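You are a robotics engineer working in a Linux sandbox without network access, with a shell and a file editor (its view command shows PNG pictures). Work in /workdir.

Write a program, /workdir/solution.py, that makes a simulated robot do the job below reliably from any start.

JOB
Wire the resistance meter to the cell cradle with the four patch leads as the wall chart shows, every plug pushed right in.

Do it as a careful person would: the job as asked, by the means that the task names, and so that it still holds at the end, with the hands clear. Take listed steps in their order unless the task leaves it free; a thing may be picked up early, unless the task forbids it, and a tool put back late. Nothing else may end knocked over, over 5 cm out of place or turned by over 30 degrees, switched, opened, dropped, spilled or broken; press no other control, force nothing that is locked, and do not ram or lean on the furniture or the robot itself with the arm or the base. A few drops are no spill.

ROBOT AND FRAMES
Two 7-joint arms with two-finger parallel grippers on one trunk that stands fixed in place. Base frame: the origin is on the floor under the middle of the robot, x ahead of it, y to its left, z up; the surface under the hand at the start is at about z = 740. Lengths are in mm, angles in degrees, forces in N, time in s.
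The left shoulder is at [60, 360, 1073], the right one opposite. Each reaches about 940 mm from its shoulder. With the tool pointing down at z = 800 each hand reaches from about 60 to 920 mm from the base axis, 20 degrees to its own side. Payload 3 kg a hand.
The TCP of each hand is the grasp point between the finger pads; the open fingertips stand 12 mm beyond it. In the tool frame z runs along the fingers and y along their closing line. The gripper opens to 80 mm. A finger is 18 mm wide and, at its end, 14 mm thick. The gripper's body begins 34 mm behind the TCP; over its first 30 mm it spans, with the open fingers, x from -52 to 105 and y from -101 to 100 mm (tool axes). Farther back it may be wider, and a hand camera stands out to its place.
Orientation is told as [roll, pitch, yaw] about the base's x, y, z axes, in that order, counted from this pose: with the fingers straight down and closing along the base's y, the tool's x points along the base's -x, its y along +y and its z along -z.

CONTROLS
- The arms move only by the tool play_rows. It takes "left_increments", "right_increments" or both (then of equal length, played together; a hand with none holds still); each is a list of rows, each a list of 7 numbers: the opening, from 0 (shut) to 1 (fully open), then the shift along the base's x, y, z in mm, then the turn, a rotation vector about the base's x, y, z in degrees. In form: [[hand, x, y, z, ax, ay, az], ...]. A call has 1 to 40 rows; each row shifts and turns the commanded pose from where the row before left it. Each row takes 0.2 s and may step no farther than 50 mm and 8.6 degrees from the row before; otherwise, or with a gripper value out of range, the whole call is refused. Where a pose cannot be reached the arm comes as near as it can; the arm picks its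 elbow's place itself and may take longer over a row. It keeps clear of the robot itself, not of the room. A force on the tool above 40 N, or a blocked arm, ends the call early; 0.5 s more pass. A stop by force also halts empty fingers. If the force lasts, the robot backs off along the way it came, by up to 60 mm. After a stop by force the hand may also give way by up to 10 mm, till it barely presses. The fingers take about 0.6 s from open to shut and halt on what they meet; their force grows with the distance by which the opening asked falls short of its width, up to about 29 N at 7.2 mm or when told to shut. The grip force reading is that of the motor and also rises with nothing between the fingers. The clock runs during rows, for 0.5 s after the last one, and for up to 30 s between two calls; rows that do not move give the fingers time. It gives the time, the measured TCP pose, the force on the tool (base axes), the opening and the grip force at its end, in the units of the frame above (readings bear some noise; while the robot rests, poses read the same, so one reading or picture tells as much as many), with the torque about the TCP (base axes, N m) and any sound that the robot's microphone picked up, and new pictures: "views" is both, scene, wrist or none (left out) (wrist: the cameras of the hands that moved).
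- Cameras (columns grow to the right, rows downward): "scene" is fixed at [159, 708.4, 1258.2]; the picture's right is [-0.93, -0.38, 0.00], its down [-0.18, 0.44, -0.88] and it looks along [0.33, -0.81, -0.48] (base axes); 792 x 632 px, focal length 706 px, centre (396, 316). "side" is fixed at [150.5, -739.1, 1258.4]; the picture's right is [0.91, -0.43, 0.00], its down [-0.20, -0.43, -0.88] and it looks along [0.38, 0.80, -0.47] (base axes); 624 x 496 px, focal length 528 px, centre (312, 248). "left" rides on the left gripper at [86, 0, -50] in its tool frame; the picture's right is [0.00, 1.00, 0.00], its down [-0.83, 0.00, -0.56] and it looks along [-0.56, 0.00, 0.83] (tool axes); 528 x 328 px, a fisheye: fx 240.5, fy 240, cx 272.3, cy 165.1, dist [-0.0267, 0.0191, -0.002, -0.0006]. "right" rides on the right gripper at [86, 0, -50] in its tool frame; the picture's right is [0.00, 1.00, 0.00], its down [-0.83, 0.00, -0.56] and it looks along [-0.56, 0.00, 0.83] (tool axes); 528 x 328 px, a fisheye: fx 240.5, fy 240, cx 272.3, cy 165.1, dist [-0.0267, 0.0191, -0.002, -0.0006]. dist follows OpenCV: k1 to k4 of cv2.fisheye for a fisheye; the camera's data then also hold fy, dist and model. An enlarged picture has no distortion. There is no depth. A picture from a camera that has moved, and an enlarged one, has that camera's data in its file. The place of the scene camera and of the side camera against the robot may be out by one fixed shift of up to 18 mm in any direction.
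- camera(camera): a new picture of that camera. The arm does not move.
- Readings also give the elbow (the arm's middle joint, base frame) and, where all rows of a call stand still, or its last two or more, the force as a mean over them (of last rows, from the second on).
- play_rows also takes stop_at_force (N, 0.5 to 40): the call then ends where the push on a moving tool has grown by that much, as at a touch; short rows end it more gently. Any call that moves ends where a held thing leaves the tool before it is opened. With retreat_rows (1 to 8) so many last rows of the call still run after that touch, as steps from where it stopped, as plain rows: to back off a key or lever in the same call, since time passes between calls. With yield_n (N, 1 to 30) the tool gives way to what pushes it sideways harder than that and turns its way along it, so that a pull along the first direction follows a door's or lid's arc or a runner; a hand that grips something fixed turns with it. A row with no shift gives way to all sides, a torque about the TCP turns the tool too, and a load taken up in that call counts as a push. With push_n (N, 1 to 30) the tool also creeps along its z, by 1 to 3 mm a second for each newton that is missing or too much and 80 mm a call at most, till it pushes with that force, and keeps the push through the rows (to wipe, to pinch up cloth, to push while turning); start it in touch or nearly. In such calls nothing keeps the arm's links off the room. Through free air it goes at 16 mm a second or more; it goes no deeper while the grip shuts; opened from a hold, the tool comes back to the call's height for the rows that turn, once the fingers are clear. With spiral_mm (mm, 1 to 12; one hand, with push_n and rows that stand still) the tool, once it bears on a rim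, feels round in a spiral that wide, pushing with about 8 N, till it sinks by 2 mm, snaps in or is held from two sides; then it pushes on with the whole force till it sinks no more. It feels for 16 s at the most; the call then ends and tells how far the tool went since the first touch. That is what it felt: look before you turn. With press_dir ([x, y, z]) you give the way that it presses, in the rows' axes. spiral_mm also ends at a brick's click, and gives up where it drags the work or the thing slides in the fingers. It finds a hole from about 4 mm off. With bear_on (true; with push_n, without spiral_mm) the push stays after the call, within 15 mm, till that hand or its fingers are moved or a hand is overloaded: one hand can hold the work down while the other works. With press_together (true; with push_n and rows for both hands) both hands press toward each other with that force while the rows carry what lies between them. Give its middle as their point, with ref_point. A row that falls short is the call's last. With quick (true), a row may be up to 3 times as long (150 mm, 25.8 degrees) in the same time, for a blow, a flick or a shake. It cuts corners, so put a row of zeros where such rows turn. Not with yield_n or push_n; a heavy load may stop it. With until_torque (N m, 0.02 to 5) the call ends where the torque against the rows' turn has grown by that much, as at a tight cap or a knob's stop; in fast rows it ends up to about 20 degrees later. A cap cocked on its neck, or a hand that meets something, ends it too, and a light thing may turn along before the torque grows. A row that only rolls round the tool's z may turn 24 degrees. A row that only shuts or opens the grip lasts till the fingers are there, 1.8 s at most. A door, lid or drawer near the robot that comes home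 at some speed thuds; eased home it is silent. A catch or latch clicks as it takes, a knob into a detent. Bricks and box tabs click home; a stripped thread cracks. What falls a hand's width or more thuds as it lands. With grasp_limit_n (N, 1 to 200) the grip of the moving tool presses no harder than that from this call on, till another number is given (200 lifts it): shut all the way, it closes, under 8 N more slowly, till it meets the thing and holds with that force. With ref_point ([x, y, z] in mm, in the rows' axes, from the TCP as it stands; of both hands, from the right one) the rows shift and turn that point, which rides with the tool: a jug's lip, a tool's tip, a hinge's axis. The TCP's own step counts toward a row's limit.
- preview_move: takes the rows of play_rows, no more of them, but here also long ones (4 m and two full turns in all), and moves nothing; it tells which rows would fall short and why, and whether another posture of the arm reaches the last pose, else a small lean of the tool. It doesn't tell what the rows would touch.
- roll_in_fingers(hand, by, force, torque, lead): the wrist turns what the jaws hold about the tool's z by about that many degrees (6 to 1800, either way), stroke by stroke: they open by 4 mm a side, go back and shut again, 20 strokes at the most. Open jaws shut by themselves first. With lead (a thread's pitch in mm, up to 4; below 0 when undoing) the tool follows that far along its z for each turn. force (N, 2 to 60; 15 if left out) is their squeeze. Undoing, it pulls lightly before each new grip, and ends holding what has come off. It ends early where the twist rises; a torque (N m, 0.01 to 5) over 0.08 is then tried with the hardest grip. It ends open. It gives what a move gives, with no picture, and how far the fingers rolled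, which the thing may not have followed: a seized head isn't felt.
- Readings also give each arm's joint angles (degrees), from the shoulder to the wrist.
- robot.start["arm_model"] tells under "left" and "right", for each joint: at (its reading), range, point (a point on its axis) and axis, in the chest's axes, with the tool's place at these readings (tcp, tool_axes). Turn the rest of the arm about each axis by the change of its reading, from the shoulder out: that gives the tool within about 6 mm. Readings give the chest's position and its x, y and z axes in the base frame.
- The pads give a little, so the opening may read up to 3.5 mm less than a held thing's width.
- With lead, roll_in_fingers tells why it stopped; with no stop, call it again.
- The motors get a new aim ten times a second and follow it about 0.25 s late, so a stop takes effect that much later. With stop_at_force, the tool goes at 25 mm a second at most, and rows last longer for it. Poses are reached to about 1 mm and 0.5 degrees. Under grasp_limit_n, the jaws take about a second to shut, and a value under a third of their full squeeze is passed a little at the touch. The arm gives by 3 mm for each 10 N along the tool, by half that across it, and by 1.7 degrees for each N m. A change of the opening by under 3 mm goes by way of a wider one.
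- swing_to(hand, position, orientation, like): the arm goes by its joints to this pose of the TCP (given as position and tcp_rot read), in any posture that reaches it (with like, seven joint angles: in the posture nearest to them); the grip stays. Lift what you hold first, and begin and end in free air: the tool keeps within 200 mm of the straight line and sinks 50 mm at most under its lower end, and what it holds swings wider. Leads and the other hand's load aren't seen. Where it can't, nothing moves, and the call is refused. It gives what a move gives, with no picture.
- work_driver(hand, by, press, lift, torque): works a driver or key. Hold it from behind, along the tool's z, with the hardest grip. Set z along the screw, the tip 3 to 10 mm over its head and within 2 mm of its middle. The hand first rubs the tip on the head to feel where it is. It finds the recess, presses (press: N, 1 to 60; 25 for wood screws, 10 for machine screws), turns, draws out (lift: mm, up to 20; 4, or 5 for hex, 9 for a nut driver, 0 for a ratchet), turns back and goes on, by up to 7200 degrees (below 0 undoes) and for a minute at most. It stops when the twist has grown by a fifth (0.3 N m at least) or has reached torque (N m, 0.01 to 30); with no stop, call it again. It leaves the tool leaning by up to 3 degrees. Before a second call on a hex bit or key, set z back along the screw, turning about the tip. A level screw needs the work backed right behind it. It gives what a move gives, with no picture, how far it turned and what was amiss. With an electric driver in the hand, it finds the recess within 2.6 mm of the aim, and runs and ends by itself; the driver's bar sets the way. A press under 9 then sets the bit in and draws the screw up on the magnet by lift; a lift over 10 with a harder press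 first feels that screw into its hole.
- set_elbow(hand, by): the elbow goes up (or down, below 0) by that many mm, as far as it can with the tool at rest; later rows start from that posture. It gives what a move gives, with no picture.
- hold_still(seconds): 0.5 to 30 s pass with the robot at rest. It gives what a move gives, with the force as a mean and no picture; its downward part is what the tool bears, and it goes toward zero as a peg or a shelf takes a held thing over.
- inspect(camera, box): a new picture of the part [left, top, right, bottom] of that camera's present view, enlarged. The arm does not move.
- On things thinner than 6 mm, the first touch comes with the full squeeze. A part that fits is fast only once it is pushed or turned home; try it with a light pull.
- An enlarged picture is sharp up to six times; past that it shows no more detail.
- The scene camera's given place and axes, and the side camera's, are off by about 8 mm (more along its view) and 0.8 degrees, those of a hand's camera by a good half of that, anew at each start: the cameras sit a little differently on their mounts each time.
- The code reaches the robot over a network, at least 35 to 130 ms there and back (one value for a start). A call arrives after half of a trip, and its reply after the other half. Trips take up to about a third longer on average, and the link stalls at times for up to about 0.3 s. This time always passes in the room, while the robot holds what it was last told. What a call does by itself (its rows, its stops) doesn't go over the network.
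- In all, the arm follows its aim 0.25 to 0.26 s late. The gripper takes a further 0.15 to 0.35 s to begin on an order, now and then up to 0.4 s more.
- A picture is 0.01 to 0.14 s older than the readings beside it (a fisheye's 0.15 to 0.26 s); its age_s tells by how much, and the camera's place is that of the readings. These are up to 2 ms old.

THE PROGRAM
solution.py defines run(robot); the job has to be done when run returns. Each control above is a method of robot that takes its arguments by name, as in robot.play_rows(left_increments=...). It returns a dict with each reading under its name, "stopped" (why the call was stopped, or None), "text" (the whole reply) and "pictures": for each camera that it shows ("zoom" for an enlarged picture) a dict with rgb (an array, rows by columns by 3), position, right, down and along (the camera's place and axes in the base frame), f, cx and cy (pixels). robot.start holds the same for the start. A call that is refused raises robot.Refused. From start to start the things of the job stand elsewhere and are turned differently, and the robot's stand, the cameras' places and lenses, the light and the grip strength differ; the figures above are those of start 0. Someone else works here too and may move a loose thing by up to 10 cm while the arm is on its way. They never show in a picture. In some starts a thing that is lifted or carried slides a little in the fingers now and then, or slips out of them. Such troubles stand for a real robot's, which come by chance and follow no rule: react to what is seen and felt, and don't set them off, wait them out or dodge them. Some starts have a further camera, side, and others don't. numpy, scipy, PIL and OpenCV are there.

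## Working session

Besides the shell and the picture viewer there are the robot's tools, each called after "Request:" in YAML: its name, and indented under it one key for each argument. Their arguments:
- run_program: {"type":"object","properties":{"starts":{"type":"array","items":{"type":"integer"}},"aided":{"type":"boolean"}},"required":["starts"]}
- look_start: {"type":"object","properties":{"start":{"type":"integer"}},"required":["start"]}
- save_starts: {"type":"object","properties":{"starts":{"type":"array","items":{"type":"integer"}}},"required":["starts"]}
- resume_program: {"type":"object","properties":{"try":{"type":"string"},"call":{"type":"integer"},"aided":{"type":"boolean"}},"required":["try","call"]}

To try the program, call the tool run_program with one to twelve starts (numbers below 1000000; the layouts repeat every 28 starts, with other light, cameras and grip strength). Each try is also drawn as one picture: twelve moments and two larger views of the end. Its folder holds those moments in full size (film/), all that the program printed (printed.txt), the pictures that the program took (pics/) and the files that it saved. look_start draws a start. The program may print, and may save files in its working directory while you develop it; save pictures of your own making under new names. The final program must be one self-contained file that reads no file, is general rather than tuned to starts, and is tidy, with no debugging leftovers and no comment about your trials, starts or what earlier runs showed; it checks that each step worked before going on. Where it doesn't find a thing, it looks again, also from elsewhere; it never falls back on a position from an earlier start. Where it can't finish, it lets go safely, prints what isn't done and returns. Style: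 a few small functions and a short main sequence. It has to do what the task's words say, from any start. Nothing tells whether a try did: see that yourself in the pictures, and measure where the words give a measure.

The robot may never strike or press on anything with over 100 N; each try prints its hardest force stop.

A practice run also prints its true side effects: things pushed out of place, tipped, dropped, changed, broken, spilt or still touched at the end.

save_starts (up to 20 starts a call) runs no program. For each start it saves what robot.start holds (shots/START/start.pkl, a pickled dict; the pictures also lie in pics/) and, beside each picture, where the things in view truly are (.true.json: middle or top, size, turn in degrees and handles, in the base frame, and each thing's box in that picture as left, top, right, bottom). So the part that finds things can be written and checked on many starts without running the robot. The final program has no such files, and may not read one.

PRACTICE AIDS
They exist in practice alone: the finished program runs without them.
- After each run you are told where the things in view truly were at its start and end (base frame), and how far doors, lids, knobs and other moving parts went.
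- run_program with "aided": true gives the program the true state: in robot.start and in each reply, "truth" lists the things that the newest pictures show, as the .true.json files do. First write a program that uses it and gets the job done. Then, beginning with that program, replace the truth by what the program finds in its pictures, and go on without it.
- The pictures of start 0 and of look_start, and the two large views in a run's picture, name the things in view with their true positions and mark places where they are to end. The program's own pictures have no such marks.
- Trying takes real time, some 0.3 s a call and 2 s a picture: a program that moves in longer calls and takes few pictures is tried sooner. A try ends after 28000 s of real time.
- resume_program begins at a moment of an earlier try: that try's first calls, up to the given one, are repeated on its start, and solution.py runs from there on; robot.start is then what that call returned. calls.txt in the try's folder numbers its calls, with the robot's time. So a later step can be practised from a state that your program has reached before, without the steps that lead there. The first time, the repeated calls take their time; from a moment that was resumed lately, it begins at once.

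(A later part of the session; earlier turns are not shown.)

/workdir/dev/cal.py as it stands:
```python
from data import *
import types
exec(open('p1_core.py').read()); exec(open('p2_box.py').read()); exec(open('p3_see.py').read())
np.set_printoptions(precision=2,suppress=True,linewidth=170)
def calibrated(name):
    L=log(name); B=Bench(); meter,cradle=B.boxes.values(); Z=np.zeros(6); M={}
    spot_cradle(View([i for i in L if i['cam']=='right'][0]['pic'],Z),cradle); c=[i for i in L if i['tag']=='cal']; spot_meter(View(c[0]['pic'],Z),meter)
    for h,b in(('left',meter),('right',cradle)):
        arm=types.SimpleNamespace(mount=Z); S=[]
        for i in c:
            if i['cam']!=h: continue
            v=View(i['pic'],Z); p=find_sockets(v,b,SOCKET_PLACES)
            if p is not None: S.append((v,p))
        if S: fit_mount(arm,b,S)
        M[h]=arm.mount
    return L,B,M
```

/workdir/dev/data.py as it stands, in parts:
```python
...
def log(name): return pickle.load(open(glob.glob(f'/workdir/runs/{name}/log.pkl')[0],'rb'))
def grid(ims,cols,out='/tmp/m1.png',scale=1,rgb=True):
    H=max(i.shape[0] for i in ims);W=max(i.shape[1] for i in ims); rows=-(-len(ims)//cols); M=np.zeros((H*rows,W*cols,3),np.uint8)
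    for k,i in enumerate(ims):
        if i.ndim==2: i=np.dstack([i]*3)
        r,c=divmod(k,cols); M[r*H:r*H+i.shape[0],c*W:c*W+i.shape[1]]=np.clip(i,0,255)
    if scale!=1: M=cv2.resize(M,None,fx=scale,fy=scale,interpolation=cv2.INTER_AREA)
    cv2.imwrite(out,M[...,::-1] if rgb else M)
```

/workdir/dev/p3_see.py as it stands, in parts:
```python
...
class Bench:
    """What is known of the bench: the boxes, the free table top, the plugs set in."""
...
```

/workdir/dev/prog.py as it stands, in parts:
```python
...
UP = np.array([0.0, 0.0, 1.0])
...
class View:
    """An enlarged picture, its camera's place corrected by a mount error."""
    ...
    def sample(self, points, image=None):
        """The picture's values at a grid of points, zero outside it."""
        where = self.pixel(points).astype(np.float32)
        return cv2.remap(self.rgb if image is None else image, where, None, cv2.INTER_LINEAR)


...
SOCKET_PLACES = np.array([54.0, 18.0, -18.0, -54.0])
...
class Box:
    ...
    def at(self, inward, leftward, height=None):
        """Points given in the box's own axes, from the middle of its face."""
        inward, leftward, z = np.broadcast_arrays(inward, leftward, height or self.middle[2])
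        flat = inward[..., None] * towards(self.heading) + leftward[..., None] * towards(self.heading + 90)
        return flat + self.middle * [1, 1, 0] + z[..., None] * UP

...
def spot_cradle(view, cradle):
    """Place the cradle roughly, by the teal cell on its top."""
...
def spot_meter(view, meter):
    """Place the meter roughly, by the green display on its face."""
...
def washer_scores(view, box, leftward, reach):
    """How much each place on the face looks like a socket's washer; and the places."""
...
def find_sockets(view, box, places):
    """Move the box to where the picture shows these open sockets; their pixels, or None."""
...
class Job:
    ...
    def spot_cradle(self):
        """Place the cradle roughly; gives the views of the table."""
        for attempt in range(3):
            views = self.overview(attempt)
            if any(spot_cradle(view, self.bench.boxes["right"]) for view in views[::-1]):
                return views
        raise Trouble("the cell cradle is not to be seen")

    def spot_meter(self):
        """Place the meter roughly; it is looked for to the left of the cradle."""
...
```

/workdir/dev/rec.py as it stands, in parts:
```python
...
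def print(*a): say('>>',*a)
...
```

```bash
cd /workdir/dev; cat p5_act.py
```

```text
# ------------------------------------------------------------------ acting

WIDE_BOX, FACE_BOX, HOVER_BOX = (112, 10, 432, 230), (132, 0, 412, 170), (182, 100, 362, 280)
SURVEY_POSES = ((405, 200, 1000, 0, 14), (420, 290, 1030, 20, 16), (430, 150, 1060, 0, 14))
FACE_POSES = ((-135, 0, 845, 0, 34), (-105, -90, 830, 35, 45), (-110, 50, 830, -25, 25),
              (-110, 54, 797, 0, 34), (-110, -54, 797, 0, 34))
HELD_HEIGHT = SOCKET_HEIGHT + 9.7  # of the TCP, when the plug in the fingers is level with the sockets


class Job:
    """The two arms at the bench."""

    def __init__(self, robot):
        self.bench = Bench()
        self.arms = {hand: Arm(robot, hand) for hand in SIDE}
        self.calibrated, self.doubted, self.pushes = False, set(), 0

    def travel(self, arm, goal, step=40, **options):
        """Go to a pose over whatever is in the way, and come down on it with care."""
        way, goal = route(arm.aim, goal, self.bench), off_shoulder(goal)
        reached = arm.move(*way, step=step, **options)
        if reached and way[-1][2] > goal[2] + 1:
            reached = arm.move(goal, stop_at_force=8)
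        if not reached:
            raise Trouble(f"the {arm.name} hand did not get to {np.round(goal[:3])}")

    def work_with(self, hand):
        """Move the other arm well off to its own side, and give this one."""
        other = self.arms[OTHER[hand]]
        goal = np.array([470, 470 * other.side, 930, 60 * other.side, 20], float)
        if np.linalg.norm(other.aim - goal) > 10:
            arm_way = route(other.aim, goal, self.bench)
            other.move(*arm_way, rest=0)
        return self.arms[hand]

    def look_down(self, arm, attempt=0):
        """A hand's view of its half of the table."""
        goal = np.multiply(SURVEY_POSES[attempt % len(SURVEY_POSES)], [1, arm.side, 1, arm.side, 1])
        arm.opening = 80
        if np.linalg.norm(arm.aim - goal) > 10:
            known = all(box.middle is not None for box in self.bench.boxes.values())
            arm.move(*(route(arm.aim, goal, self.bench) if known else [goal]))

    def overview(self, attempt=0):
        for arm in sorted(self.arms.values(), key=lambda arm: arm.side * arm.aim[1]):
            self.look_down(arm, attempt)
        return [arm.look(WIDE_BOX) for arm in self.arms.values()]

    def spot_cradle(self):
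        """Place the cradle roughly; gives the views of the table."""
        for attempt in range(3):
            views = self.overview(attempt)
            if any(spot_cradle(view, self.bench.boxes["right"]) for view in views[::-1]):
                return views
        raise Trouble("the cell cradle is not to be seen")

    def spot_meter(self):
        """Place the meter roughly; it is looked for to the left of the cradle."""
        (meter, cradle), arm = self.bench.boxes.values(), self.arms["left"]
        for leftward in (250, 150, 350):
            arm.move([max(cradle.middle[0] - 130, 345), cradle.middle[1] + leftward, 900, 0, LEAN])
            if spot_meter(arm.look(FACE_BOX), meter):
                return
        raise Trouble("the meter is not to be seen")

    def sight_sockets(self, hand, wanted):
        """Look at a box's open sockets from several sides, till that many views have shown them."""
        arm, box, sightings = self.work_with(hand), self.bench.boxes[hand], []
        for inward, aside, height, turn, lean in 2 * FACE_POSES:
            pose = np.r_[box.at(inward, arm.side * aside, height), box.heading + arm.side * turn, lean]
            arm.move(*route(arm.aim, pose, self.bench), rest=3)
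            view = arm.look(FACE_BOX)
            pixels = find_sockets(view, box, self.bench.open_sockets(hand))
            sightings += [] if pixels is None else [(view, pixels)]
            if len(sightings) == wanted:
                return sightings
        raise Trouble(f"the sockets of the {box.name} are not to be made out")

    def calibrate(self):
        """Find both boxes, calibrating the hand cameras on their sockets, and the table's edges."""
        views = self.spot_cradle()
        self.spot_meter()
        for hand, box in self.bench.boxes.items():
            if fit_mount(self.arms[hand], box, self.sight_sockets(hand, 5)) > 1.5:
                raise Trouble(f"the {box.name} moved while it was looked at")
        self.bench.learn_edges(*(View(view.picture, arm.mount) for view, arm in zip(views, self.arms.values())))
        self.calibrated = True

    def find_again(self):
        """Find the boxes that may have moved."""
        for hand, box in self.bench.boxes.items():
            if box in self.doubted and hand == "right":
                self.spot_cradle()
            if box in self.doubted and len(self.bench.open_sockets(hand)):
                self.sight_sockets(hand, 2)
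            self.doubted.discard(box)

    def touch(self, arm, box, inward, leftward, height):
        """Set the shut fingertips against the front of a box, which may move from then on."""
        arm.opening = 0
        self.doubted.add(box)
        self.travel(arm, np.r_[box.at(inward - 40, leftward, height), box.heading, LEAN])
        if arm.move(box.at(inward - 6, leftward, height), step=2, stop_at_force=3):
            raise Trouble(f"the {box.name} is not where it was")

    def back_cradle(self):
        """Slide the cradle back to the rail that the meter stands against, so that it cannot give way."""
        meter, cradle = self.bench.boxes.values()
        inward = towards(meter.heading)
        left, right = np.maximum((meter.middle - cradle.at(0, [90, -90])) @ inward, 0)
        if max(left, right) < 5 or self.pushes == 3 or len(self.bench.open_sockets("right")) < 4:
            return False
        self.pushes += 1
        arm = self.work_with("right")
        self.touch(arm, cradle, 0, 70 * (left - right) / (left + right), TABLE + 42)
        for _ in range(12):
            before = arm.pose[:3]
            arm.press(inward, 20, rest=8)
            if (arm.pose[:3] - before) @ inward < 0.7:
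                break
        arm.shift(-45 * inward, step=15)
        return True

    def take(self, hold):
        """Look closely at the place of a hold, go down on it and close the fingers."""
        arm, pose = self.work_with(hold.hand), hold.pose
        self.bench.missed.append(pose)
        arm.opening = 60
        self.travel(arm, above(pose, 55))
        if hold.plug is not None and pose[4] >= 0:
            near = [plug for plug in Sight([arm.look(HOVER_BOX)], self.bench).plugs(hold.colour)
                    if np.linalg.norm(plug[:2] - hold.plug[:2]) < 10 and abs(wrap(plug[2] - hold.plug[2])) < 15]
            if not near:
                raise Trouble(f"the {hold.colour} plug is not where it was")
            back = (hold.plug[:2] - pose[:2]) @ towards(hold.plug[2])[:2]
            pose = np.r_[on_plug(near[0], back)[:2], pose[2], pose[3] + wrap(near[0][2] - hold.plug[2]), pose[4]]
        arm.opening = OPENING
        if arm.settle(above(pose, 15)):
            arm.shift([0, 0, pose[2] - arm.pose[2]], step=2.5, stop_at_force=5)
        if arm.pose[2] > pose[2] + 3.5:
            raise Trouble(f"the fingers were stopped above the {hold.colour} lead")
        if not hold.reading[0] < arm.grip(0) < hold.reading[1]:
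            raise Trouble(f"the fingers closed to {arm.read('finger_gap')} mm on the {hold.colour} lead")
        self.bench.missed.pop()
        arm.taken_at = pose
        return arm

    def carry(self, arm, hold, goal):
        """Lift what the hand holds and take it slowly to a pose; ends if the lead catches."""
        arm.move(off_shoulder(above(arm.aim, max(TABLE + 60 - arm.aim[2], 0))), stop_at_force=6, rest=0)
        self.travel(arm, goal, stop_at_force=6, rest=3)
        if arm.read("finger_gap") < hold.reading[0]:
            arm.taken_at = None
            raise Trouble(f"the {hold.colour} lead slipped out of the fingers")

    def put_down(self, arm, pose):
        arm.move(above(pose, 15), stop_at_force=6, rest=0)
        arm.move(above(pose, 1), step=3, stop_at_force=4)
        arm.grip(OPENING)
        arm.taken_at = None
        arm.shift([0, 0, 50], step=20, rest=0)

    def lay_down(self, arm, hold, way):
        """Lift a lead till its plug hangs clear and lay it out; let go only with that plug on the table."""
        for _ in range(3):
            self.carry(arm, hold, way[0])
            arm.move(*(off_shoulder(pose) for pose in way[:-1]), above(way[-1], 30), step=15)
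            if hold.length < CABLE_LENGTH:
                break
            watcher = self.arms[OTHER[arm.name]]
            self.look_down(watcher)
            plugs = Sight([watcher.look(WIDE_BOX)], self.bench).plugs(hold.colour)
            if any(np.linalg.norm(plug[:2] - arm.aim[:2]) > 100 for plug in plugs):
                break
            self.work_with(arm.name)
        self.put_down(arm, way[-1])

    def shift_plug(self, hold, way):
        arm = self.take(hold)
        self.bench.shifted.append(hold.kind())
        self.lay_down(arm, hold, way)

    def unhook(self, box, hold, way):
        """Tip a box back against its rail, and draw the cable out from behind its front feet."""
        arm, helper, inward = self.take(hold), self.arms[OTHER[hold.hand]], towards(box.heading)
        self.bench.shifted.append(hold.kind())
        self.carry(arm, hold, np.r_[above(arm.aim, 55)[:4], 0])
        self.touch(helper, box, box.lever, 49 * helper.side, TABLE + 105)
        rest = helper.aim
        freed = helper.shift(22 * inward + 15 * UP, step=3, stop_at_force=30)
        self.probe()
        freed = freed and arm.move(off_shoulder(np.r_[box.middle[0] - 200, arm.aim[1:]]), stop_at_force=6)
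        self.probe()
        helper.move(rest, step=2)
        helper.shift(-50 * inward, step=15)
        self.work_with(arm.name)
        if not freed:
            raise Trouble(f"the {hold.colour} lead is caught under the {box.name}")
        self.lay_down(arm, hold, way)

    def probe(self):
        self.arms["left"].robot.inspect(camera="scene", box=[300, 200, 792, 632])

    def push_home(self, arm, box, socket, **options):
        """Push the held plug in; true if it went right in."""
        inward = towards(box.heading)
        arm.press(inward, 16, **options)
        snapped, short = "snap" in arm.reply["text"], (socket - arm.pose[:3]) @ inward - GRIP_BACK
        print("push", box.name, snapped, round(short, 1))
        return snapped or short < 2.5

    def withdraw(self, arm, box):
        arm.shift(-2 * towards(box.heading), rest=0)
        arm.grip(OPENING)
        arm.taken_at = None
        arm.shift(-25 * towards(box.heading) + 40 * UP, step=20, rest=0)

    def plug_in(self, hold):
        box, place = self.bench.boxes[hold.hand], self.bench.socket(hold.hand, hold.colour)
        arm, inward = self.take(hold), towards(box.heading)
        self.carry(arm, hold, np.r_[box.at(-110, place, HELD_HEIGHT + 22), box.heading, LEAN])
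        view = arm.look(FACE_BOX)
        pixel = find_socket(view, box, place, 7)
        if pixel is None:
            self.doubted.add(box)
            raise Trouble(f"the {box.name} is not where it was")
        socket = view.on_level(pixel, SOCKET_HEIGHT)
        ready = np.r_[(socket - (GRIP_BACK + PIN_LENGTH + 8) * inward)[:2], HELD_HEIGHT, box.heading, LEAN]
        arm.move(np.r_[ready[:3] - 25 * inward + 12 * UP], stop_at_force=6, rest=0)
        if not (arm.settle(ready) and self.push_home(arm, box, socket, spiral_mm=7)):
            arm.shift(-50 * inward, step=5)
            raise Trouble(f"the {hold.colour} plug does not go into the {box.name}")
        self.withdraw(arm, box)
        self.bench.plugged.add((hold.hand, hold.colour))
        self.bench.missed, self.bench.shifted = [], []

    def take_plugged(self, hand, colour, out):
        """Take hold of a plug that sticks in its socket."""
        arm, box = self.work_with(hand), self.bench.boxes[hand]
        pose = np.r_[box.at(-GRIP_BACK - out, self.bench.socket(hand, colour), HELD_HEIGHT), box.heading, LEAN]
        arm.opening = OPENING
        self.travel(arm, above(pose, 40) - np.r_[25 * towards(box.heading), 0, 0])
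        if not (arm.settle(pose) and THICK[0] < arm.grip(0) < THICK[1]):
            raise Trouble(f"the fingers missed the {colour} plug in the {box.name}")
        return arm, box

    def press_again(self, hand, colour, out):
        arm, box = self.take_plugged(hand, colour, out)
        self.push_home(arm, box, box.at(0, self.bench.socket(hand, colour)), rest=15)
        self.withdraw(arm, box)

    def unplug(self, hand, colour):
        """Take a plug out again and lay it down, so that the whole lead can be lifted."""
        arm, box = self.take_plugged(hand, colour, 0)
        self.bench.plugged.remove((hand, colour))
        arm.shift(-40 * towards(box.heading), step=5)
        arm.taken_at = grasp_pose(box.at(-150, 130 * arm.side), box.heading + 50 * arm.side, LEAN, 3)
        self.let_go()

    def let_go(self):
        """Lay back whatever a hand still holds, and lift the hands clear."""
        for arm in self.arms.values():
            if arm.taken_at is not None:
                arm.move(*route(arm.aim, above(arm.taken_at, 45), self.bench), stop_at_force=10)
                self.put_down(arm, arm.taken_at)
            elif arm.aim[2] < HELD_HEIGHT + 15:
                arm.grip(max(arm.opening, OPENING))
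                arm.shift([0, 0, 50], step=20)

    def survey(self):
        """The leads as they lie now, and the plugs that are not right in; looks again if a plug is not seen."""
        for attempt in range(3):
            sight = Sight(self.overview(attempt), self.bench)
            cradle = copy(self.bench.boxes["right"])
            if spot_cradle(sight.views[1], cradle):
                moved = np.linalg.norm(cradle.middle - self.bench.boxes["right"].middle)
                print("cell", round(moved, 1))
                if moved > 9:
                    self.doubted.add(self.bench.boxes["right"])
                    raise Trouble("the cradle has been moved")
            outs = {plug: sight.sticks_out(*plug) for plug in self.bench.plugged}
            print("outs", outs)
            leads = [sight.lead(colour) for colour in WIRING]
            if None not in outs.values() and all(len(lead.plugs) == len(lead.ends) for lead in leads):
                break
        gone = {plug for plug, out in outs.items() if out is None}
        if gone:
            self.bench.plugged -= gone
            raise Trouble("a plug has come out")
        return leads, [(*plug, out) for plug, out in outs.items() if out > 4]

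    def work(self):
        """Look, and do the next thing that is needed; true if nothing is."""
        if not self.calibrated:
            self.calibrate()
        self.find_again()
        if self.back_cradle():
            return False
        leads, proud = self.survey()
        if proud:
            self.press_again(*proud[0])
        elif any(lead.ends for lead in leads):
            step, *arguments = next(next_steps(self.bench, leads), [None])
            if step is None:
                self.bench.missed, self.bench.shifted = [], []
                raise Trouble("no lead can be taken")
            getattr(self, step)(*arguments)
        else:
            return True
        return False


def run(robot):
    job = Job(robot)
    for _ in range(44):
        try:
            if job.work():
                return
        except (Trouble, robot.Refused) as trouble:
            print(trouble)
            job.let_go()
    for arm in job.arms.values():
        job.look_down(arm)
    print("Not done:", [(job.bench.boxes[hand].name, colour) for hand in SIDE for colour in WIRING
                        if (hand, colour) not in job.bench.plugged])
```

```bash
cd /workdir/dev; cat build.sh rec.py ed.py lg.sh pics.py sv.py t8.py; ls /workdir /workdir/runs | head -80
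```

```text
#!/bin/bash
cd /workdir/dev; cat p1_core.py p2_box.py p3_see.py p4_plan.py p5_act.py > prog.py
if [ "$1" = final ]; then cp prog.py ../solution.py; else cat prog.py $1 rec.py > ../solution.py; fi
python3 -m pyflakes prog.py 2>/dev/null; python3 -c "import ast;ast.parse(open('../solution.py').read())"


# ---- development recorder (not part of the final program)
import pickle as _pk, time as _tm, builtins as _bi
_LOG=open('log.txt','w')
def say(*a): _bi.print(*a,file=_LOG,flush=True)
def print(*a): say('>>',*a)
class Rec:
    def __init__(s,robot):
        s._r=robot; s.start=robot.start; s.Refused=robot.Refused; s.items=[]; s.n=0; s.last=robot.start; s.tag=''; s.truth=robot.start.get('truth'); s.job=None
    def __getattr__(s,name):
        f=getattr(s._r,name)
        def call(**k):
            import sys
            fr=sys._getframe(1); st=[]
            while fr and fr.f_code.co_name!='run': st.append(fr.f_code.co_name); fr=fr.f_back
            st='<'.join([x for x in st if x not in('move','shift','look','call','<lambda>','<listcomp>','<genexpr>','work','wrapped','press','settle')][:3])
            r=f(**k); s.n+=1
            if 'left_position' in r: s.last=r
            if r.get('truth'): s.truth=r['truth']
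            if r.get('pictures'):
                s.items.append(dict(n=s.n,tag=s.tag,st=st,cam=k.get('camera'),box=k.get('box'),pic=list(r['pictures'].values())[0],truth=r.get('truth'),state=state(s.job),last={a:b for a,b in s.last.items() if a not in('pictures','truth','text','arm_model')}))
                say(f'#{s.n} pic {k.get("camera")} {st}')
            elif 'left_position' in r:
                for h in('left','right'):
                    if h+'_increments' in k or k.get('hand')==h or name=='hold_still':
                        ro=r[h+'_tcp_rot']; hd=[x for x in r['text'].split('\n') if 'heard' in x]
                        say(f"#{s.n} t{r['t']:.0f} {h[0]} {r[h+'_position']} h{(ro[2]+360)%360-180:.0f} l{ro[1]:.0f} F{np.round(r.get(h+'_mean force',r[h+'_wrist_force'])).astype(int).tolist()} g{r[h+'_finger_gap']} q{np.round(r[h+'_joint angles']).astype(int).tolist()} e{r[h+'_elbow'][2]:.0f} {st}".replace(', ',','),hd or '',('STOP '+r['stopped'].split('):')[-1].replace('the force on the tool','F')[:60]) if r['stopped'] else '')
            elif name=='preview_move' and 'every row' not in r['text']: say(f'#{s.n} preview',r['text'][:200])
            return r
        return call
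    def save(s): _pk.dump(s.items,open('log.pkl','wb'))
def state(j):
    if j is None: return None
    b=j.bench
    return dict(mounts={h:a.mount.copy() for h,a in j.arms.items()},boxes={h:(None if x.middle is None else x.middle.copy(),x.heading) for h,x in b.boxes.items()},edges=(b.front,b.left,b.right),plugged=set(b.plugged))
def _fmt(x):
    if isinstance(x,np.ndarray): return str(np.round(x).astype(int).tolist())
    if isinstance(x,Hold): return f'hold({x.colour},{x.hand},{_fmt(x.pose)},s={x.length:.0f})'
    if isinstance(x,Planner): return x.lead.colour
    if isinstance(x,(Arm,Box)): return x.name
    if isinstance(x,list): return _fmt(x[0])+'..'+_fmt(x[-1])
    return str(x)
def _trace(name):
    f=getattr(Job,name)
    def wrapped(self,*a,**k):
        R=self.arms['left'].robot; R.job=self; say(f'== #{R.n}',name,*map(_fmt,a)); return f(self,*a,**k)
    setattr(Job,name,wrapped)
for _n in('touch','plug_in','shift_plug','unhook','let_go','unplug','press_again'):
    if hasattr(Job,_n): _trace(_n)
_run=run
def run(robot):
    r=Rec(robot)
    try: _run(r)
    except BaseException:
        import traceback; say(traceback.format_exc()); raise
    finally: r.save()
def sub(f,a,b):
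    s=open(f).read(); assert s.count(a)==1,(f,a,s.count(a)); open(f,'w').write(s.replace(a,b))
def cut(f,a,b,new):
    s=open(f).read(); i=s.index(a); j=s.index(b,i) if b else len(s); open(f,'w').write(s[:i]+new+s[j:])
#!/bin/bash
# lg.sh RUN : steps of a run
grep -E '^(==|>>|Trace|  File|[A-Za-z]*Error)' /workdir/runs/$1/log.txt | grep -v -E '>> (outs|cell|push .* True)|let_go' | sed -e 's/, /,/g' -e 's/^== //' -e 's/hold//' -e 's/\.\.\[.*\]$//' | cut -c1-130
# pics.py scale cols run:n,n run:n ... -> /tmp/m1.png
from sv import *
sc,cols=float(sys.argv[1]),int(sys.argv[2]); ims=[]
for a in sys.argv[3:]:
    run,ns=a.split(':'); L=log(run)
    for n in map(int,ns.split(',')):
        i=min(L,key=lambda i:abs(i['n']-n))
        im=cv2.resize(np.array(i['pic']['rgb']),None,fx=sc,fy=sc,interpolation=cv2.INTER_AREA); cv2.putText(im,str(i['n']),(3,14),0,.5,(0,255,0),1); ims.append(im)
grid(ims,cols)
# top views of all surveys of a run: sv.py run [first last]
from t6 import *
import sys
def bench_of(st):
    B=Bench()
    for h,(m,hd) in st['boxes'].items(): B.boxes[h].middle,B.boxes[h].heading=m,hd
    B.front,B.left,B.right=st['edges']; B.plugged=set(st['plugged']); return B
def view_of(i,st):
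    h=i['cam']; l=i['last']; ro=l[h+'_tcp_rot']; tip=lattice([-11,11],l[h+'_finger_gap']/2+np.array([-2,18]),[-12,14])
    return View(i['pic'],st['mounts'][h],[np.array(l[h+'_position'])+tip*[1,s,1]@tool_axes(ro[2]+180,ro[1]).T for s in(1,-1)])
def surveys(name):
    L=log(name); S=[i for i in L if i['st'].startswith('overview<survey')]
    for a,b in zip(S[::2],S[1::2]):
        st=b['state']; yield b['n'],[view_of(i,st) for i in(a,b)],bench_of(st),b
if __name__=='__main__':
    ims=[]; lo,hi=(int(sys.argv[2]),int(sys.argv[3])) if len(sys.argv)>2 else (0,1e9)
    for n,V,B,_ in surveys(sys.argv[1]):
        if lo<=n<=hi:
            im=draw(V,B,[],2.4); cv2.putText(im,str(n),(3,14),0,.5,(0,255,0),1); ims.append(im)
    grid(ims,3)
from sv import *
exec(open('p4_plan.py').read())
def fmt(step):
    o=[]
    for x in step:
        if isinstance(x,Hold): o.append(f'hold({x.colour},{x.hand},{np.round(x.pose).astype(int).tolist()},s={x.length:.0f})')
        elif isinstance(x,list): o.append(f'{np.round(x[0]).astype(int).tolist()}..{np.round(x[-1]).astype(int).tolist()}')
        elif isinstance(x,Box): o.append(x.name)
        else: o.append(str(x))
    return ' '.join(o)
if __name__=='__main__':
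  for n,V,B,i in surveys(sys.argv[1]):
    if len(sys.argv)>2 and str(n) not in sys.argv[2:]: continue
    t=time.time(); S=Sight(V,B); leads=[S.lead(c) for c in WIRING]
    print(n,{k[0][0]+k[1]:S.sticks_out(*k) for k in B.plugged},fmt(next(next_steps(B,leads),['none'])),round(time.time()-t,1))
/workdir:
dev
pics
runs
shots
solution.py
start0

/workdir/runs:
002_start8
003_start0
004_start0
005_start0
006_start0
007_start14
007_start17
008_start17
008_start8
009_start0
010_start29
010_start34
010_start35
010_start36
010_start40
010_start45
011_start0
011_start2
012_start2
013_start2
014_start17
014_start36
014_start45
014_start73
014_start8
015_start2
016_start0
017_start0
018_start0
018_start2
018_start5
018_start8
019_start0
019_start2
019_start5
019_start8
020_start17
020_start2
020_start6
020_start8
```

```bash
cd /workdir/dev; ls /workdir/runs/020*; cat x1.py | head -60; cat kin.py
```

```text
/workdir/runs/020_start17:
calls.txt
film
film.png
log.pkl
log.txt
pics
printed.txt
solution.py

/workdir/runs/020_start2:
calls.txt
film
film.png
log.pkl
log.txt
pics
printed.txt
solution.py

/workdir/runs/020_start6:
calls.txt
film
film.png
log.pkl
log.txt
pics
printed.txt
solution.py

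/workdir/runs/020_start8:
calls.txt
film
film.png
log.pkl
log.txt
pics
printed.txt
solution.py

def run(robot):
    job=Job(robot); robot.job=job; arm=job.arms['left']; B=job.bench
    B.boxes['left'].middle=np.array([535,70,785.]); B.boxes['right'].middle=np.array([535,-180,785.]); B.front,B.left,B.right=302,478,-414
    def rep(t):
        r=robot.camera(camera='scene'); p=arm.pose
        say('@',t,np.round(p).astype(int),[(q['name'][:3],*map(int,q['centre']),int(q['yaw']),q['tilt']) for q in r['truth'] if 'plug' in q['name'] and (q['name'][:3]=='blu' or t=='end')])
    job.make_way(arm)
    job.take(Hold('left',grasp_pose(np.array([466,296.]),92,15,3.5),527,0,False))
    arm.shift([0,0,35],step=15,rest=0); rep('lifted')
    arm.move([430,200,950,90,15],[370,-40,1100,90,15],step=25); rep('')
    for z in (1140,1170,1190,1210,1225):
        arm.move([370,-40,z,90,15],step=10); rep('')
    for y,z in ((60,1180),(180,1090),(290,960),(350,850),(380,775)):
        arm.move([370,y,z,90,15],step=15); rep('')
    job.put_down(arm,grasp_pose(np.array([370,385.]),90,15,3.5)); job.overview(); rep('end')
import pickle,numpy as np
from scipy.spatial.transform import Rotation as Rot
from scipy.optimize import least_squares
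S=pickle.load(open('/workdir/shots/0/start.pkl','rb')); M=S['arm_model']; CH=np.array(S['chest position'])
def axes(psi,th): return Rot.from_euler('yz',[th,psi-180],degrees=True).as_matrix()@np.diag([-1.,1,-1])
def fk(h,q):
    m=M[h]; R=np.eye(3); t=np.zeros(3); pts=[]
    for a,p,w,x in zip(m['at'],m['point'],m['axis'],q):
        p=np.array(p); pts.append(R@p+t+CH); r=Rot.from_rotvec(np.array(w)*np.radians(x-a)).as_matrix()
        t=R@(p-r@p)+t; R=R@r
    return R@np.array(m['tcp'])+t+CH, R@np.array(m['tool_axes']).T, np.array(pts)
def ik(h,pose,q0=None):
    lim=np.array(M[h]['range']); Rt=axes(*pose[3:])
    q0=np.array([10,5,20,145,-60,40,-40.]) if q0 is None else q0
    def f(q):
        p,R,_=fk(h,q); return np.r_[p-pose[:3],200*Rot.from_matrix(R@Rt.T).as_rotvec(),.01*(q[0]-5),.01*(q[2]-20)]
    r=least_squares(f,q0,bounds=(lim[:,0],lim[:,1])); return np.round(r.x).astype(int),round(float(np.linalg.norm(r.fun[:6])),1)
if __name__=='__main__':
    for p in([420,170,1000,0,34],[400,200,1000,0,20],[400,200,1000,20,20],[420,200,1000,0,15],[345,170,850,0,34],[375,224,800,0,34],[375,224,795,0,34],[335,134,795,0,34],[335,250,860,-30,25],[365,80,830,35,45],[405,170,880,0,55],[280,312,756,90,34],[280,400,810,90,34],[280,400,850,90,34],[280,312,850,45,34],[340,300,810,45,34],[340,250,810,0,34],[350,80,900,0,45],[300,130,850,0,34],[280,330,756,90,0],[280,330,850,90,0],[450,330,850,-90,20]):
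        print(p,*ik('left',np.array(p,float)))
```

```bash
cd /workdir/dev; head -40 ../runs/020_start6/log.txt | cut -c1-200; cat t6.py | head -60; cat ../runs/020_start6/printed.txt | head -20
```

```text
#1 t6 l [405.5,199.2,999.6] h-0 l14 F[-1,0,0] g79.9 q[31,-30,-5,163,-16,35,-142] e1390 look_down<overview<spot_cradle  
#2 t11 r [404.3,-200.6,999.8] h0 l14 F[0,0,0] g80.1 q[31,-30,-5,163,-15,35,-143] e1390 look_down<overview<spot_cradle  
#3 pic left overview<spot_cradle<calibrate
#4 pic right overview<spot_cradle<calibrate
#5 t14 l [352.6,71.5,901.2] h-0 l34 F[0,0,-1] g79.9 q[-13,-12,58,159,-76,14,-61] e1392 spot_meter<calibrate  
#6 pic left spot_meter<calibrate
#7 t16 r [468.9,-470.4,930.8] h-60 l20 F[0,1,-1] g80.1 q[-10,-10,-6,157,-40,24,-99] e1399 work_with<sight_sockets<calibrate  
#8 t18 l [357.5,69.3,845.7] h-0 l34 F[0,0,0] g79.9 q[-17,11,62,153,-101,32,-44] e1376 sight_sockets<calibrate  
#9 pic left sight_sockets<calibrate
#10 t21 l [386.2,-22.2,830.7] h35 l45 F[0,0,0] g79.9 q[11,37,53,127,-80,76,-28] e1295 sight_sockets<calibrate  
#11 pic left sight_sockets<calibrate
#12 t24 l [380.8,122.0,829.9] h-25 l25 F[0,0,0] g79.9 q[-27,16,52,151,-122,12,-64] e1361 sight_sockets<calibrate  
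#13 pic left sight_sockets<calibrate
#14 t27 l [380.7,125.5,797.4] h-0 l34 F[0,0,0] g79.9 q[-23,23,56,154,-121,39,-38] e1345 sight_sockets<calibrate  
#15 pic left sight_sockets<calibrate
#16 t29 l [381.0,17.6,797.4] h-0 l34 F[1,-1,0] g79.9 q[-9,35,56,142,-108,50,-44] e1310 sight_sockets<calibrate  
#17 pic left sight_sockets<calibrate
#18 t31 l [356.0,71.8,845.9] h-0 l34 F[0,0,1] g79.9 q[-24,13,68,154,-102,34,-44] e1376 sight_sockets<calibrate  
#19 pic left sight_sockets<calibrate
#20 t34 l [386.3,-22.3,829.8] h35 l45 F[0,0,0] g79.9 q[9,39,55,127,-82,78,-27] e1294 sight_sockets<calibrate  
#21 pic left sight_sockets<calibrate
#22 t37 l [380.2,122.1,831.1] h-25 l25 F[0,0,0] g79.9 q[-33,18,58,152,-120,15,-67] e1364 sight_sockets<calibrate  
#23 pic left sight_sockets<calibrate
#24 t40 l [380.7,126.3,798.1] h0 l34 F[0,0,0] g79.9 q[-28,25,60,154,-121,41,-39] e1338 sight_sockets<calibrate  
#25 pic left sight_sockets<calibrate
#26 t42 l [380.0,18.4,796.9] h0 l34 F[0,0,0] g79.9 q[-12,37,59,143,-109,52,-45] e1300 sight_sockets<calibrate  
#27 pic left sight_sockets<calibrate
>> the sockets of the meter are not to be made out
== #27 let_go
#28 t43 l [380.0,18.6,796.9] h0 l34 F[0,0,0] g79.9 q[-12,37,59,143,-109,52,-45] e1299 grip<let_go  
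#29 t45 l [379.9,18.4,847.4] h0 l34 F[0,0,0] g79.9 q[-20,28,68,145,-100,47,-50] e1339 let_go  
#30 t48 l [405.2,199.7,1000.6] h-0 l14 F[0,0,0] g79.9 q[-95,54,121,158,-63,61,-109] e1293 look_down<overview<spot_cradle  
#31 t50 r [403.4,-199.7,1001.4] h0 l14 F[0,0,1] g80.1 q[30,-30,-5,163,-15,35,-143] e1388 look_down<overview<spot_cradle  
#32 pic left overview<spot_cradle<calibrate
#33 pic right overview<spot_cradle<calibrate
#34 t53 l [351.5,71.7,901.5] h-0 l34 F[0,0,0] g79.9 q[-68,17,113,158,-90,37,-57] e1383 spot_meter<calibrate  
#35 pic left spot_meter<calibrate
#36 t56 r [468.8,-472.6,929.8] h-60 l20 F[0,-1,0] g80.1 q[-10,-10,-5,157,-41,23,-100] e1400 work_with<sight_sockets<calibrate  
#37 t57 l [356.6,70.0,846.4] h-0 l34 F[0,0,0] g79.9 q[-68,-14,112,152,-97,12,-38] e1373 sight_sockets<calibrate  
#38 pic left sight_sockets<calibrate
from cal import *
import time
def draw(V,B,leads,sc=1.5):
    X,Y=np.mgrid[B.boxes['left'].middle[0]+120:B.front-40:-sc,520:-500:-sc]; P=np.dstack([X,Y,X*0+743]); im=np.where((Y>0)[...,None],V[0].sample(P,whitened(V[0])),V[1].sample(P,whitened(V[1])))*190
    im=np.clip(im,0,255).astype(np.uint8); px=lambda p:np.round(np.c_[(520-p[:,1])/sc,(X[0,0]-p[:,0])/sc]).astype(np.int32)
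    for l in leads:
        if l is None: continue
        col=dict(black=(255,255,255),blue=(0,255,255),yellow=(0,120,0),red=(255,0,255))[l.colour]
        cv2.polylines(im,[px(l.cable)],False,col,1)
        for p in l.plugs.values(): cv2.arrowedLine(im,*map(tuple,px(np.array([on_plug(p,40),on_plug(p,-16)])).tolist()),col,1)
    for b in B.boxes.values(): cv2.polylines(im,[px(b.outline())],True,(0,255,0),1)
    return im
if __name__=='__main__':
  ims=[]
  for k in (29,34,35,36,40,45):
    L,B,M=calibrated(f'010_start{k}'); V=[View(i['pic'],M[i['cam']]) for i in L[:2]]; t=time.time(); B.learn_edges(*V); S=Sight(V,B)
    leads=[S.lead(c) for c in WIRING]; print(k,round(time.time()-t,1),[round(np.linalg.norm(np.diff(l.cable,axis=0),axis=1).sum()) for l in leads]); ims.append(draw(V,B,leads))
  grid(ims,2)
```

View /workdir/start0/pics/000_scene.png

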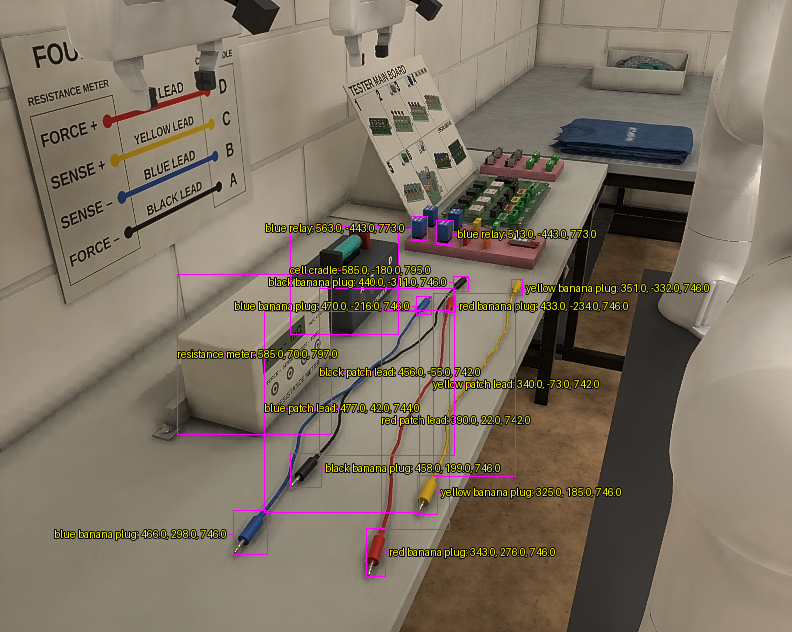

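```bash
cd /workdir/dev; python3 pics.py 0.5 3 020_start6:9,11,13,15,17,6; cat cal.py base2.py | head -70
```

```text
from data import *
import types
exec(open('p1_core.py').read()); exec(open('p2_box.py').read()); exec(open('p3_see.py').read())
np.set_printoptions(precision=2,suppress=True,linewidth=170)
def calibrated(name):
    L=log(name); B=Bench(); meter,cradle=B.boxes.values(); Z=np.zeros(6); M={}
    spot_cradle(View([i for i in L if i['cam']=='right'][0]['pic'],Z),cradle); c=[i for i in L if i['tag']=='cal']; spot_meter(View(c[0]['pic'],Z),meter)
    for h,b in(('left',meter),('right',cradle)):
        arm=types.SimpleNamespace(mount=Z); S=[]
        for i in c:
            if i['cam']!=h: continue
            v=View(i['pic'],Z); p=find_sockets(v,b,SOCKET_PLACES)
            if p is not None: S.append((v,p))
        if S: fit_mount(arm,b,S)
        M[h]=arm.mount
    return L,B,M
import numpy as np, cv2, pickle, time
from scipy.spatial.transform import Rotation as Rot
R0=np.diag([-1.,1,-1])
def ori(r,p,y): return Rot.from_euler('xyz',[r,p,y],degrees=True).as_matrix()@R0
def axes(psi,th): return ori(0,th,psi-180)
def dirn(a): return np.array([np.cos(np.radians(a)),np.sin(np.radians(a)),0])
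LOG=open('log.txt','w')
def say(*a): print(*a,file=LOG,flush=True)
class Bot:
    def __init__(s,robot):
        s.r=robot; s.last=robot.start; s.log=[]
        s.grip={h:(1 if s.last[h+'_finger_gap']>20 else 0) for h in('left','right')}
        s.cmd={}
        for h,c in(('left',70),('right',-70)):
            r=s.last[h+'_tcp_rot']; s.cmd[h]=np.array([*s.last[h+'_position'],(r[2]+180-c+180)%360-180+c,r[1]])
    def rows(s,h,q,step=40,astep=8,frm=None,n=None):
        a=s.cmd[h] if frm is None else frm; q=np.array(q,float)
        n=n or int(max(1,np.ceil(np.linalg.norm(q[:3]-a[:3])/step),np.ceil(np.hypot(*(q[3:]-a[3:]))/astep)))
        P=np.linspace(a,q,n+1)
        return [[s.grip[h],*map(float,v[:3]-u[:3]),*map(float,Rot.from_matrix(axes(*v[3:])@axes(*u[3:]).T).as_rotvec(degrees=True))] for u,v in zip(P,P[1:])]
    def move(s,h,*qs,g=None,step=40,astep=8,settle=2,**k):
        if g is not None: s.grip[h]=g
        rows=[]; a=s.cmd[h]
        for q in qs:
            q=np.array(list(q)+list(a[len(q):]),float); rows+=s.rows(h,q,step,astep,a); a=q
        rows+=[[s.grip[h],0,0,0,0,0,0]]*settle
        for i in range(0,len(rows),40):
            s.last=s.r.play_rows(**{h+'_increments':rows[i:i+40]},**k)
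            if s.last['stopped']:
                say('STOP',s.last['stopped'][:110]); r=s.last[h+'_tcp_rot']
                a=np.array([*s.last[h+'_position'],a[3]+(r[2]+180-a[3]+180)%360-180,r[1]]); break
        s.cmd[h]=a
        l=s.last
        say(h,np.round(a,1),'err',np.round(np.array(l[h+'_position'])-a[:3],1),'F',l.get(h+'_mean force',l[h+'_wrist_force']),'gap',l[h+'_finger_gap'],'q',np.round(l[h+'_joint angles']).astype(int),[x for x in l['text'].split('\n') if 'heard' in x] or '')
        return s.last
    def by(s,h,d,**k): 
        q=s.cmd[h].copy(); q[:len(d)]+=d; return s.move(h,q,**k)
    def cam(s,c,tag=''):
        r=s.r.camera(camera=c); s.log.append((tag,c,r,s.last)); return r
    def zoom(s,c,box,tag=''):
        r=s.r.inspect(camera=c,box=[int(b) for b in box]); s.log.append((tag,c,r,s.last)); return r
    def save(s,name='log.pkl'): pickle.dump(s.log,open(name,'wb'))
    def pick(s,h,c,a,th=34):
        g=np.array(c,float)-dirn(a)*8; g[2]=740+12*np.cos(np.radians(th))+9*np.sin(np.radians(th))+1
        s.move(h,[g[0],g[1],890,a,th],g=.3); s.move(h,g+[0,0,50],step=15); s.cam(h,'hover'); s.zoom(h,[192,110,352,270],'hover')
        s.move(h,g,step=10,stop_at_force=6); s.by(h,[0,0,0],g=0,settle=0); s.zoom(h,[207,165,337,295],'closed')
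def thing(t,name): return [x for x in t if x['name']==name]
```

View /tmp/m1.png

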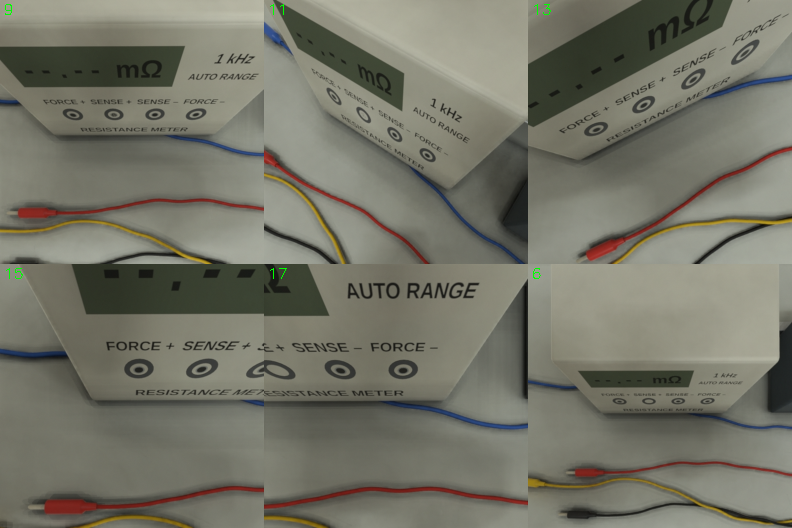

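```bash
cd /workdir/dev; cat data.py; cat > c1.py <<'E'
from sv import *
import sys
L=log(sys.argv[1]); B=Bench(); meter,cradle=B.boxes.values(); Z=np.zeros(6)
spot_cradle(View(L[1]['pic'],Z),cradle); spot_meter(View(L[2]['pic'],Z),meter); print(meter.middle)
print([ (t['name'],t['centre'],t.get('yaw')) for t in L[0]['truth'] if 'meter' in t['name']])
ims=[]
for i in L[3:13]:
    v=View(i['pic'],Z); sc,pts=washer_scores(v,meter,0,(90,35))
    down,right=np.mgrid[-35:35.1:.25,-90:90.1:.25]
    face=v.sample(meter.at(0,-right)-down[...,None]*UP)
    ims+= [face.astype(np.uint8)[::2,::2], np.dstack([np.clip(sc*255,0,255).astype(np.uint8)]*3)[::2,::2]]
    p=find_sockets(v,meter,SOCKET_PLACES); print(i['n'],p is not None,meter.middle,meter.heading)
grid(ims[:10],2)
E
python3 c1.py 020_start6
```

```text
import pickle,glob,numpy as np,cv2
def log(name): return pickle.load(open(glob.glob(f'/workdir/runs/{name}/log.pkl')[0],'rb'))
def grid(ims,cols,out='/tmp/m1.png',scale=1,rgb=True):
    H=max(i.shape[0] for i in ims);W=max(i.shape[1] for i in ims); rows=-(-len(ims)//cols); M=np.zeros((H*rows,W*cols,3),np.uint8)
    for k,i in enumerate(ims):
        if i.ndim==2: i=np.dstack([i]*3)
        r,c=divmod(k,cols); M[r*H:r*H+i.shape[0],c*W:c*W+i.shape[1]]=np.clip(i,0,255)
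    if scale!=1: M=cv2.resize(M,None,fx=scale,fy=scale,interpolation=cv2.INTER_AREA)
    cv2.imwrite(out,M[...,::-1] if rgb else M)
[491.99  69.49 785.  ]
[('resistance meter', [535.0, 70.0, 798.0], -90.0)]
9 True [490.25  67.99 785.  ] 0.07098367582257481
11 True [490.1   71.85 785.  ] 0.07098367582260323
13 False [490.1   71.85 785.  ] 0.07098367582260323
15 False [490.1   71.85 785.  ] 0.07098367582260323
17 False [490.1   71.85 785.  ] 0.07098367582260323
19 True [490.33  67.75 785.  ] -0.0027781545211382763
21 True [490.23  72.   785.  ] 0.06832478966487088
23 False [490.23  72.   785.  ] 0.06832478966487088
25 False [490.23  72.   785.  ] 0.06832478966487088
27 False [490.23  72.   785.  ] 0.06832478966487088
```

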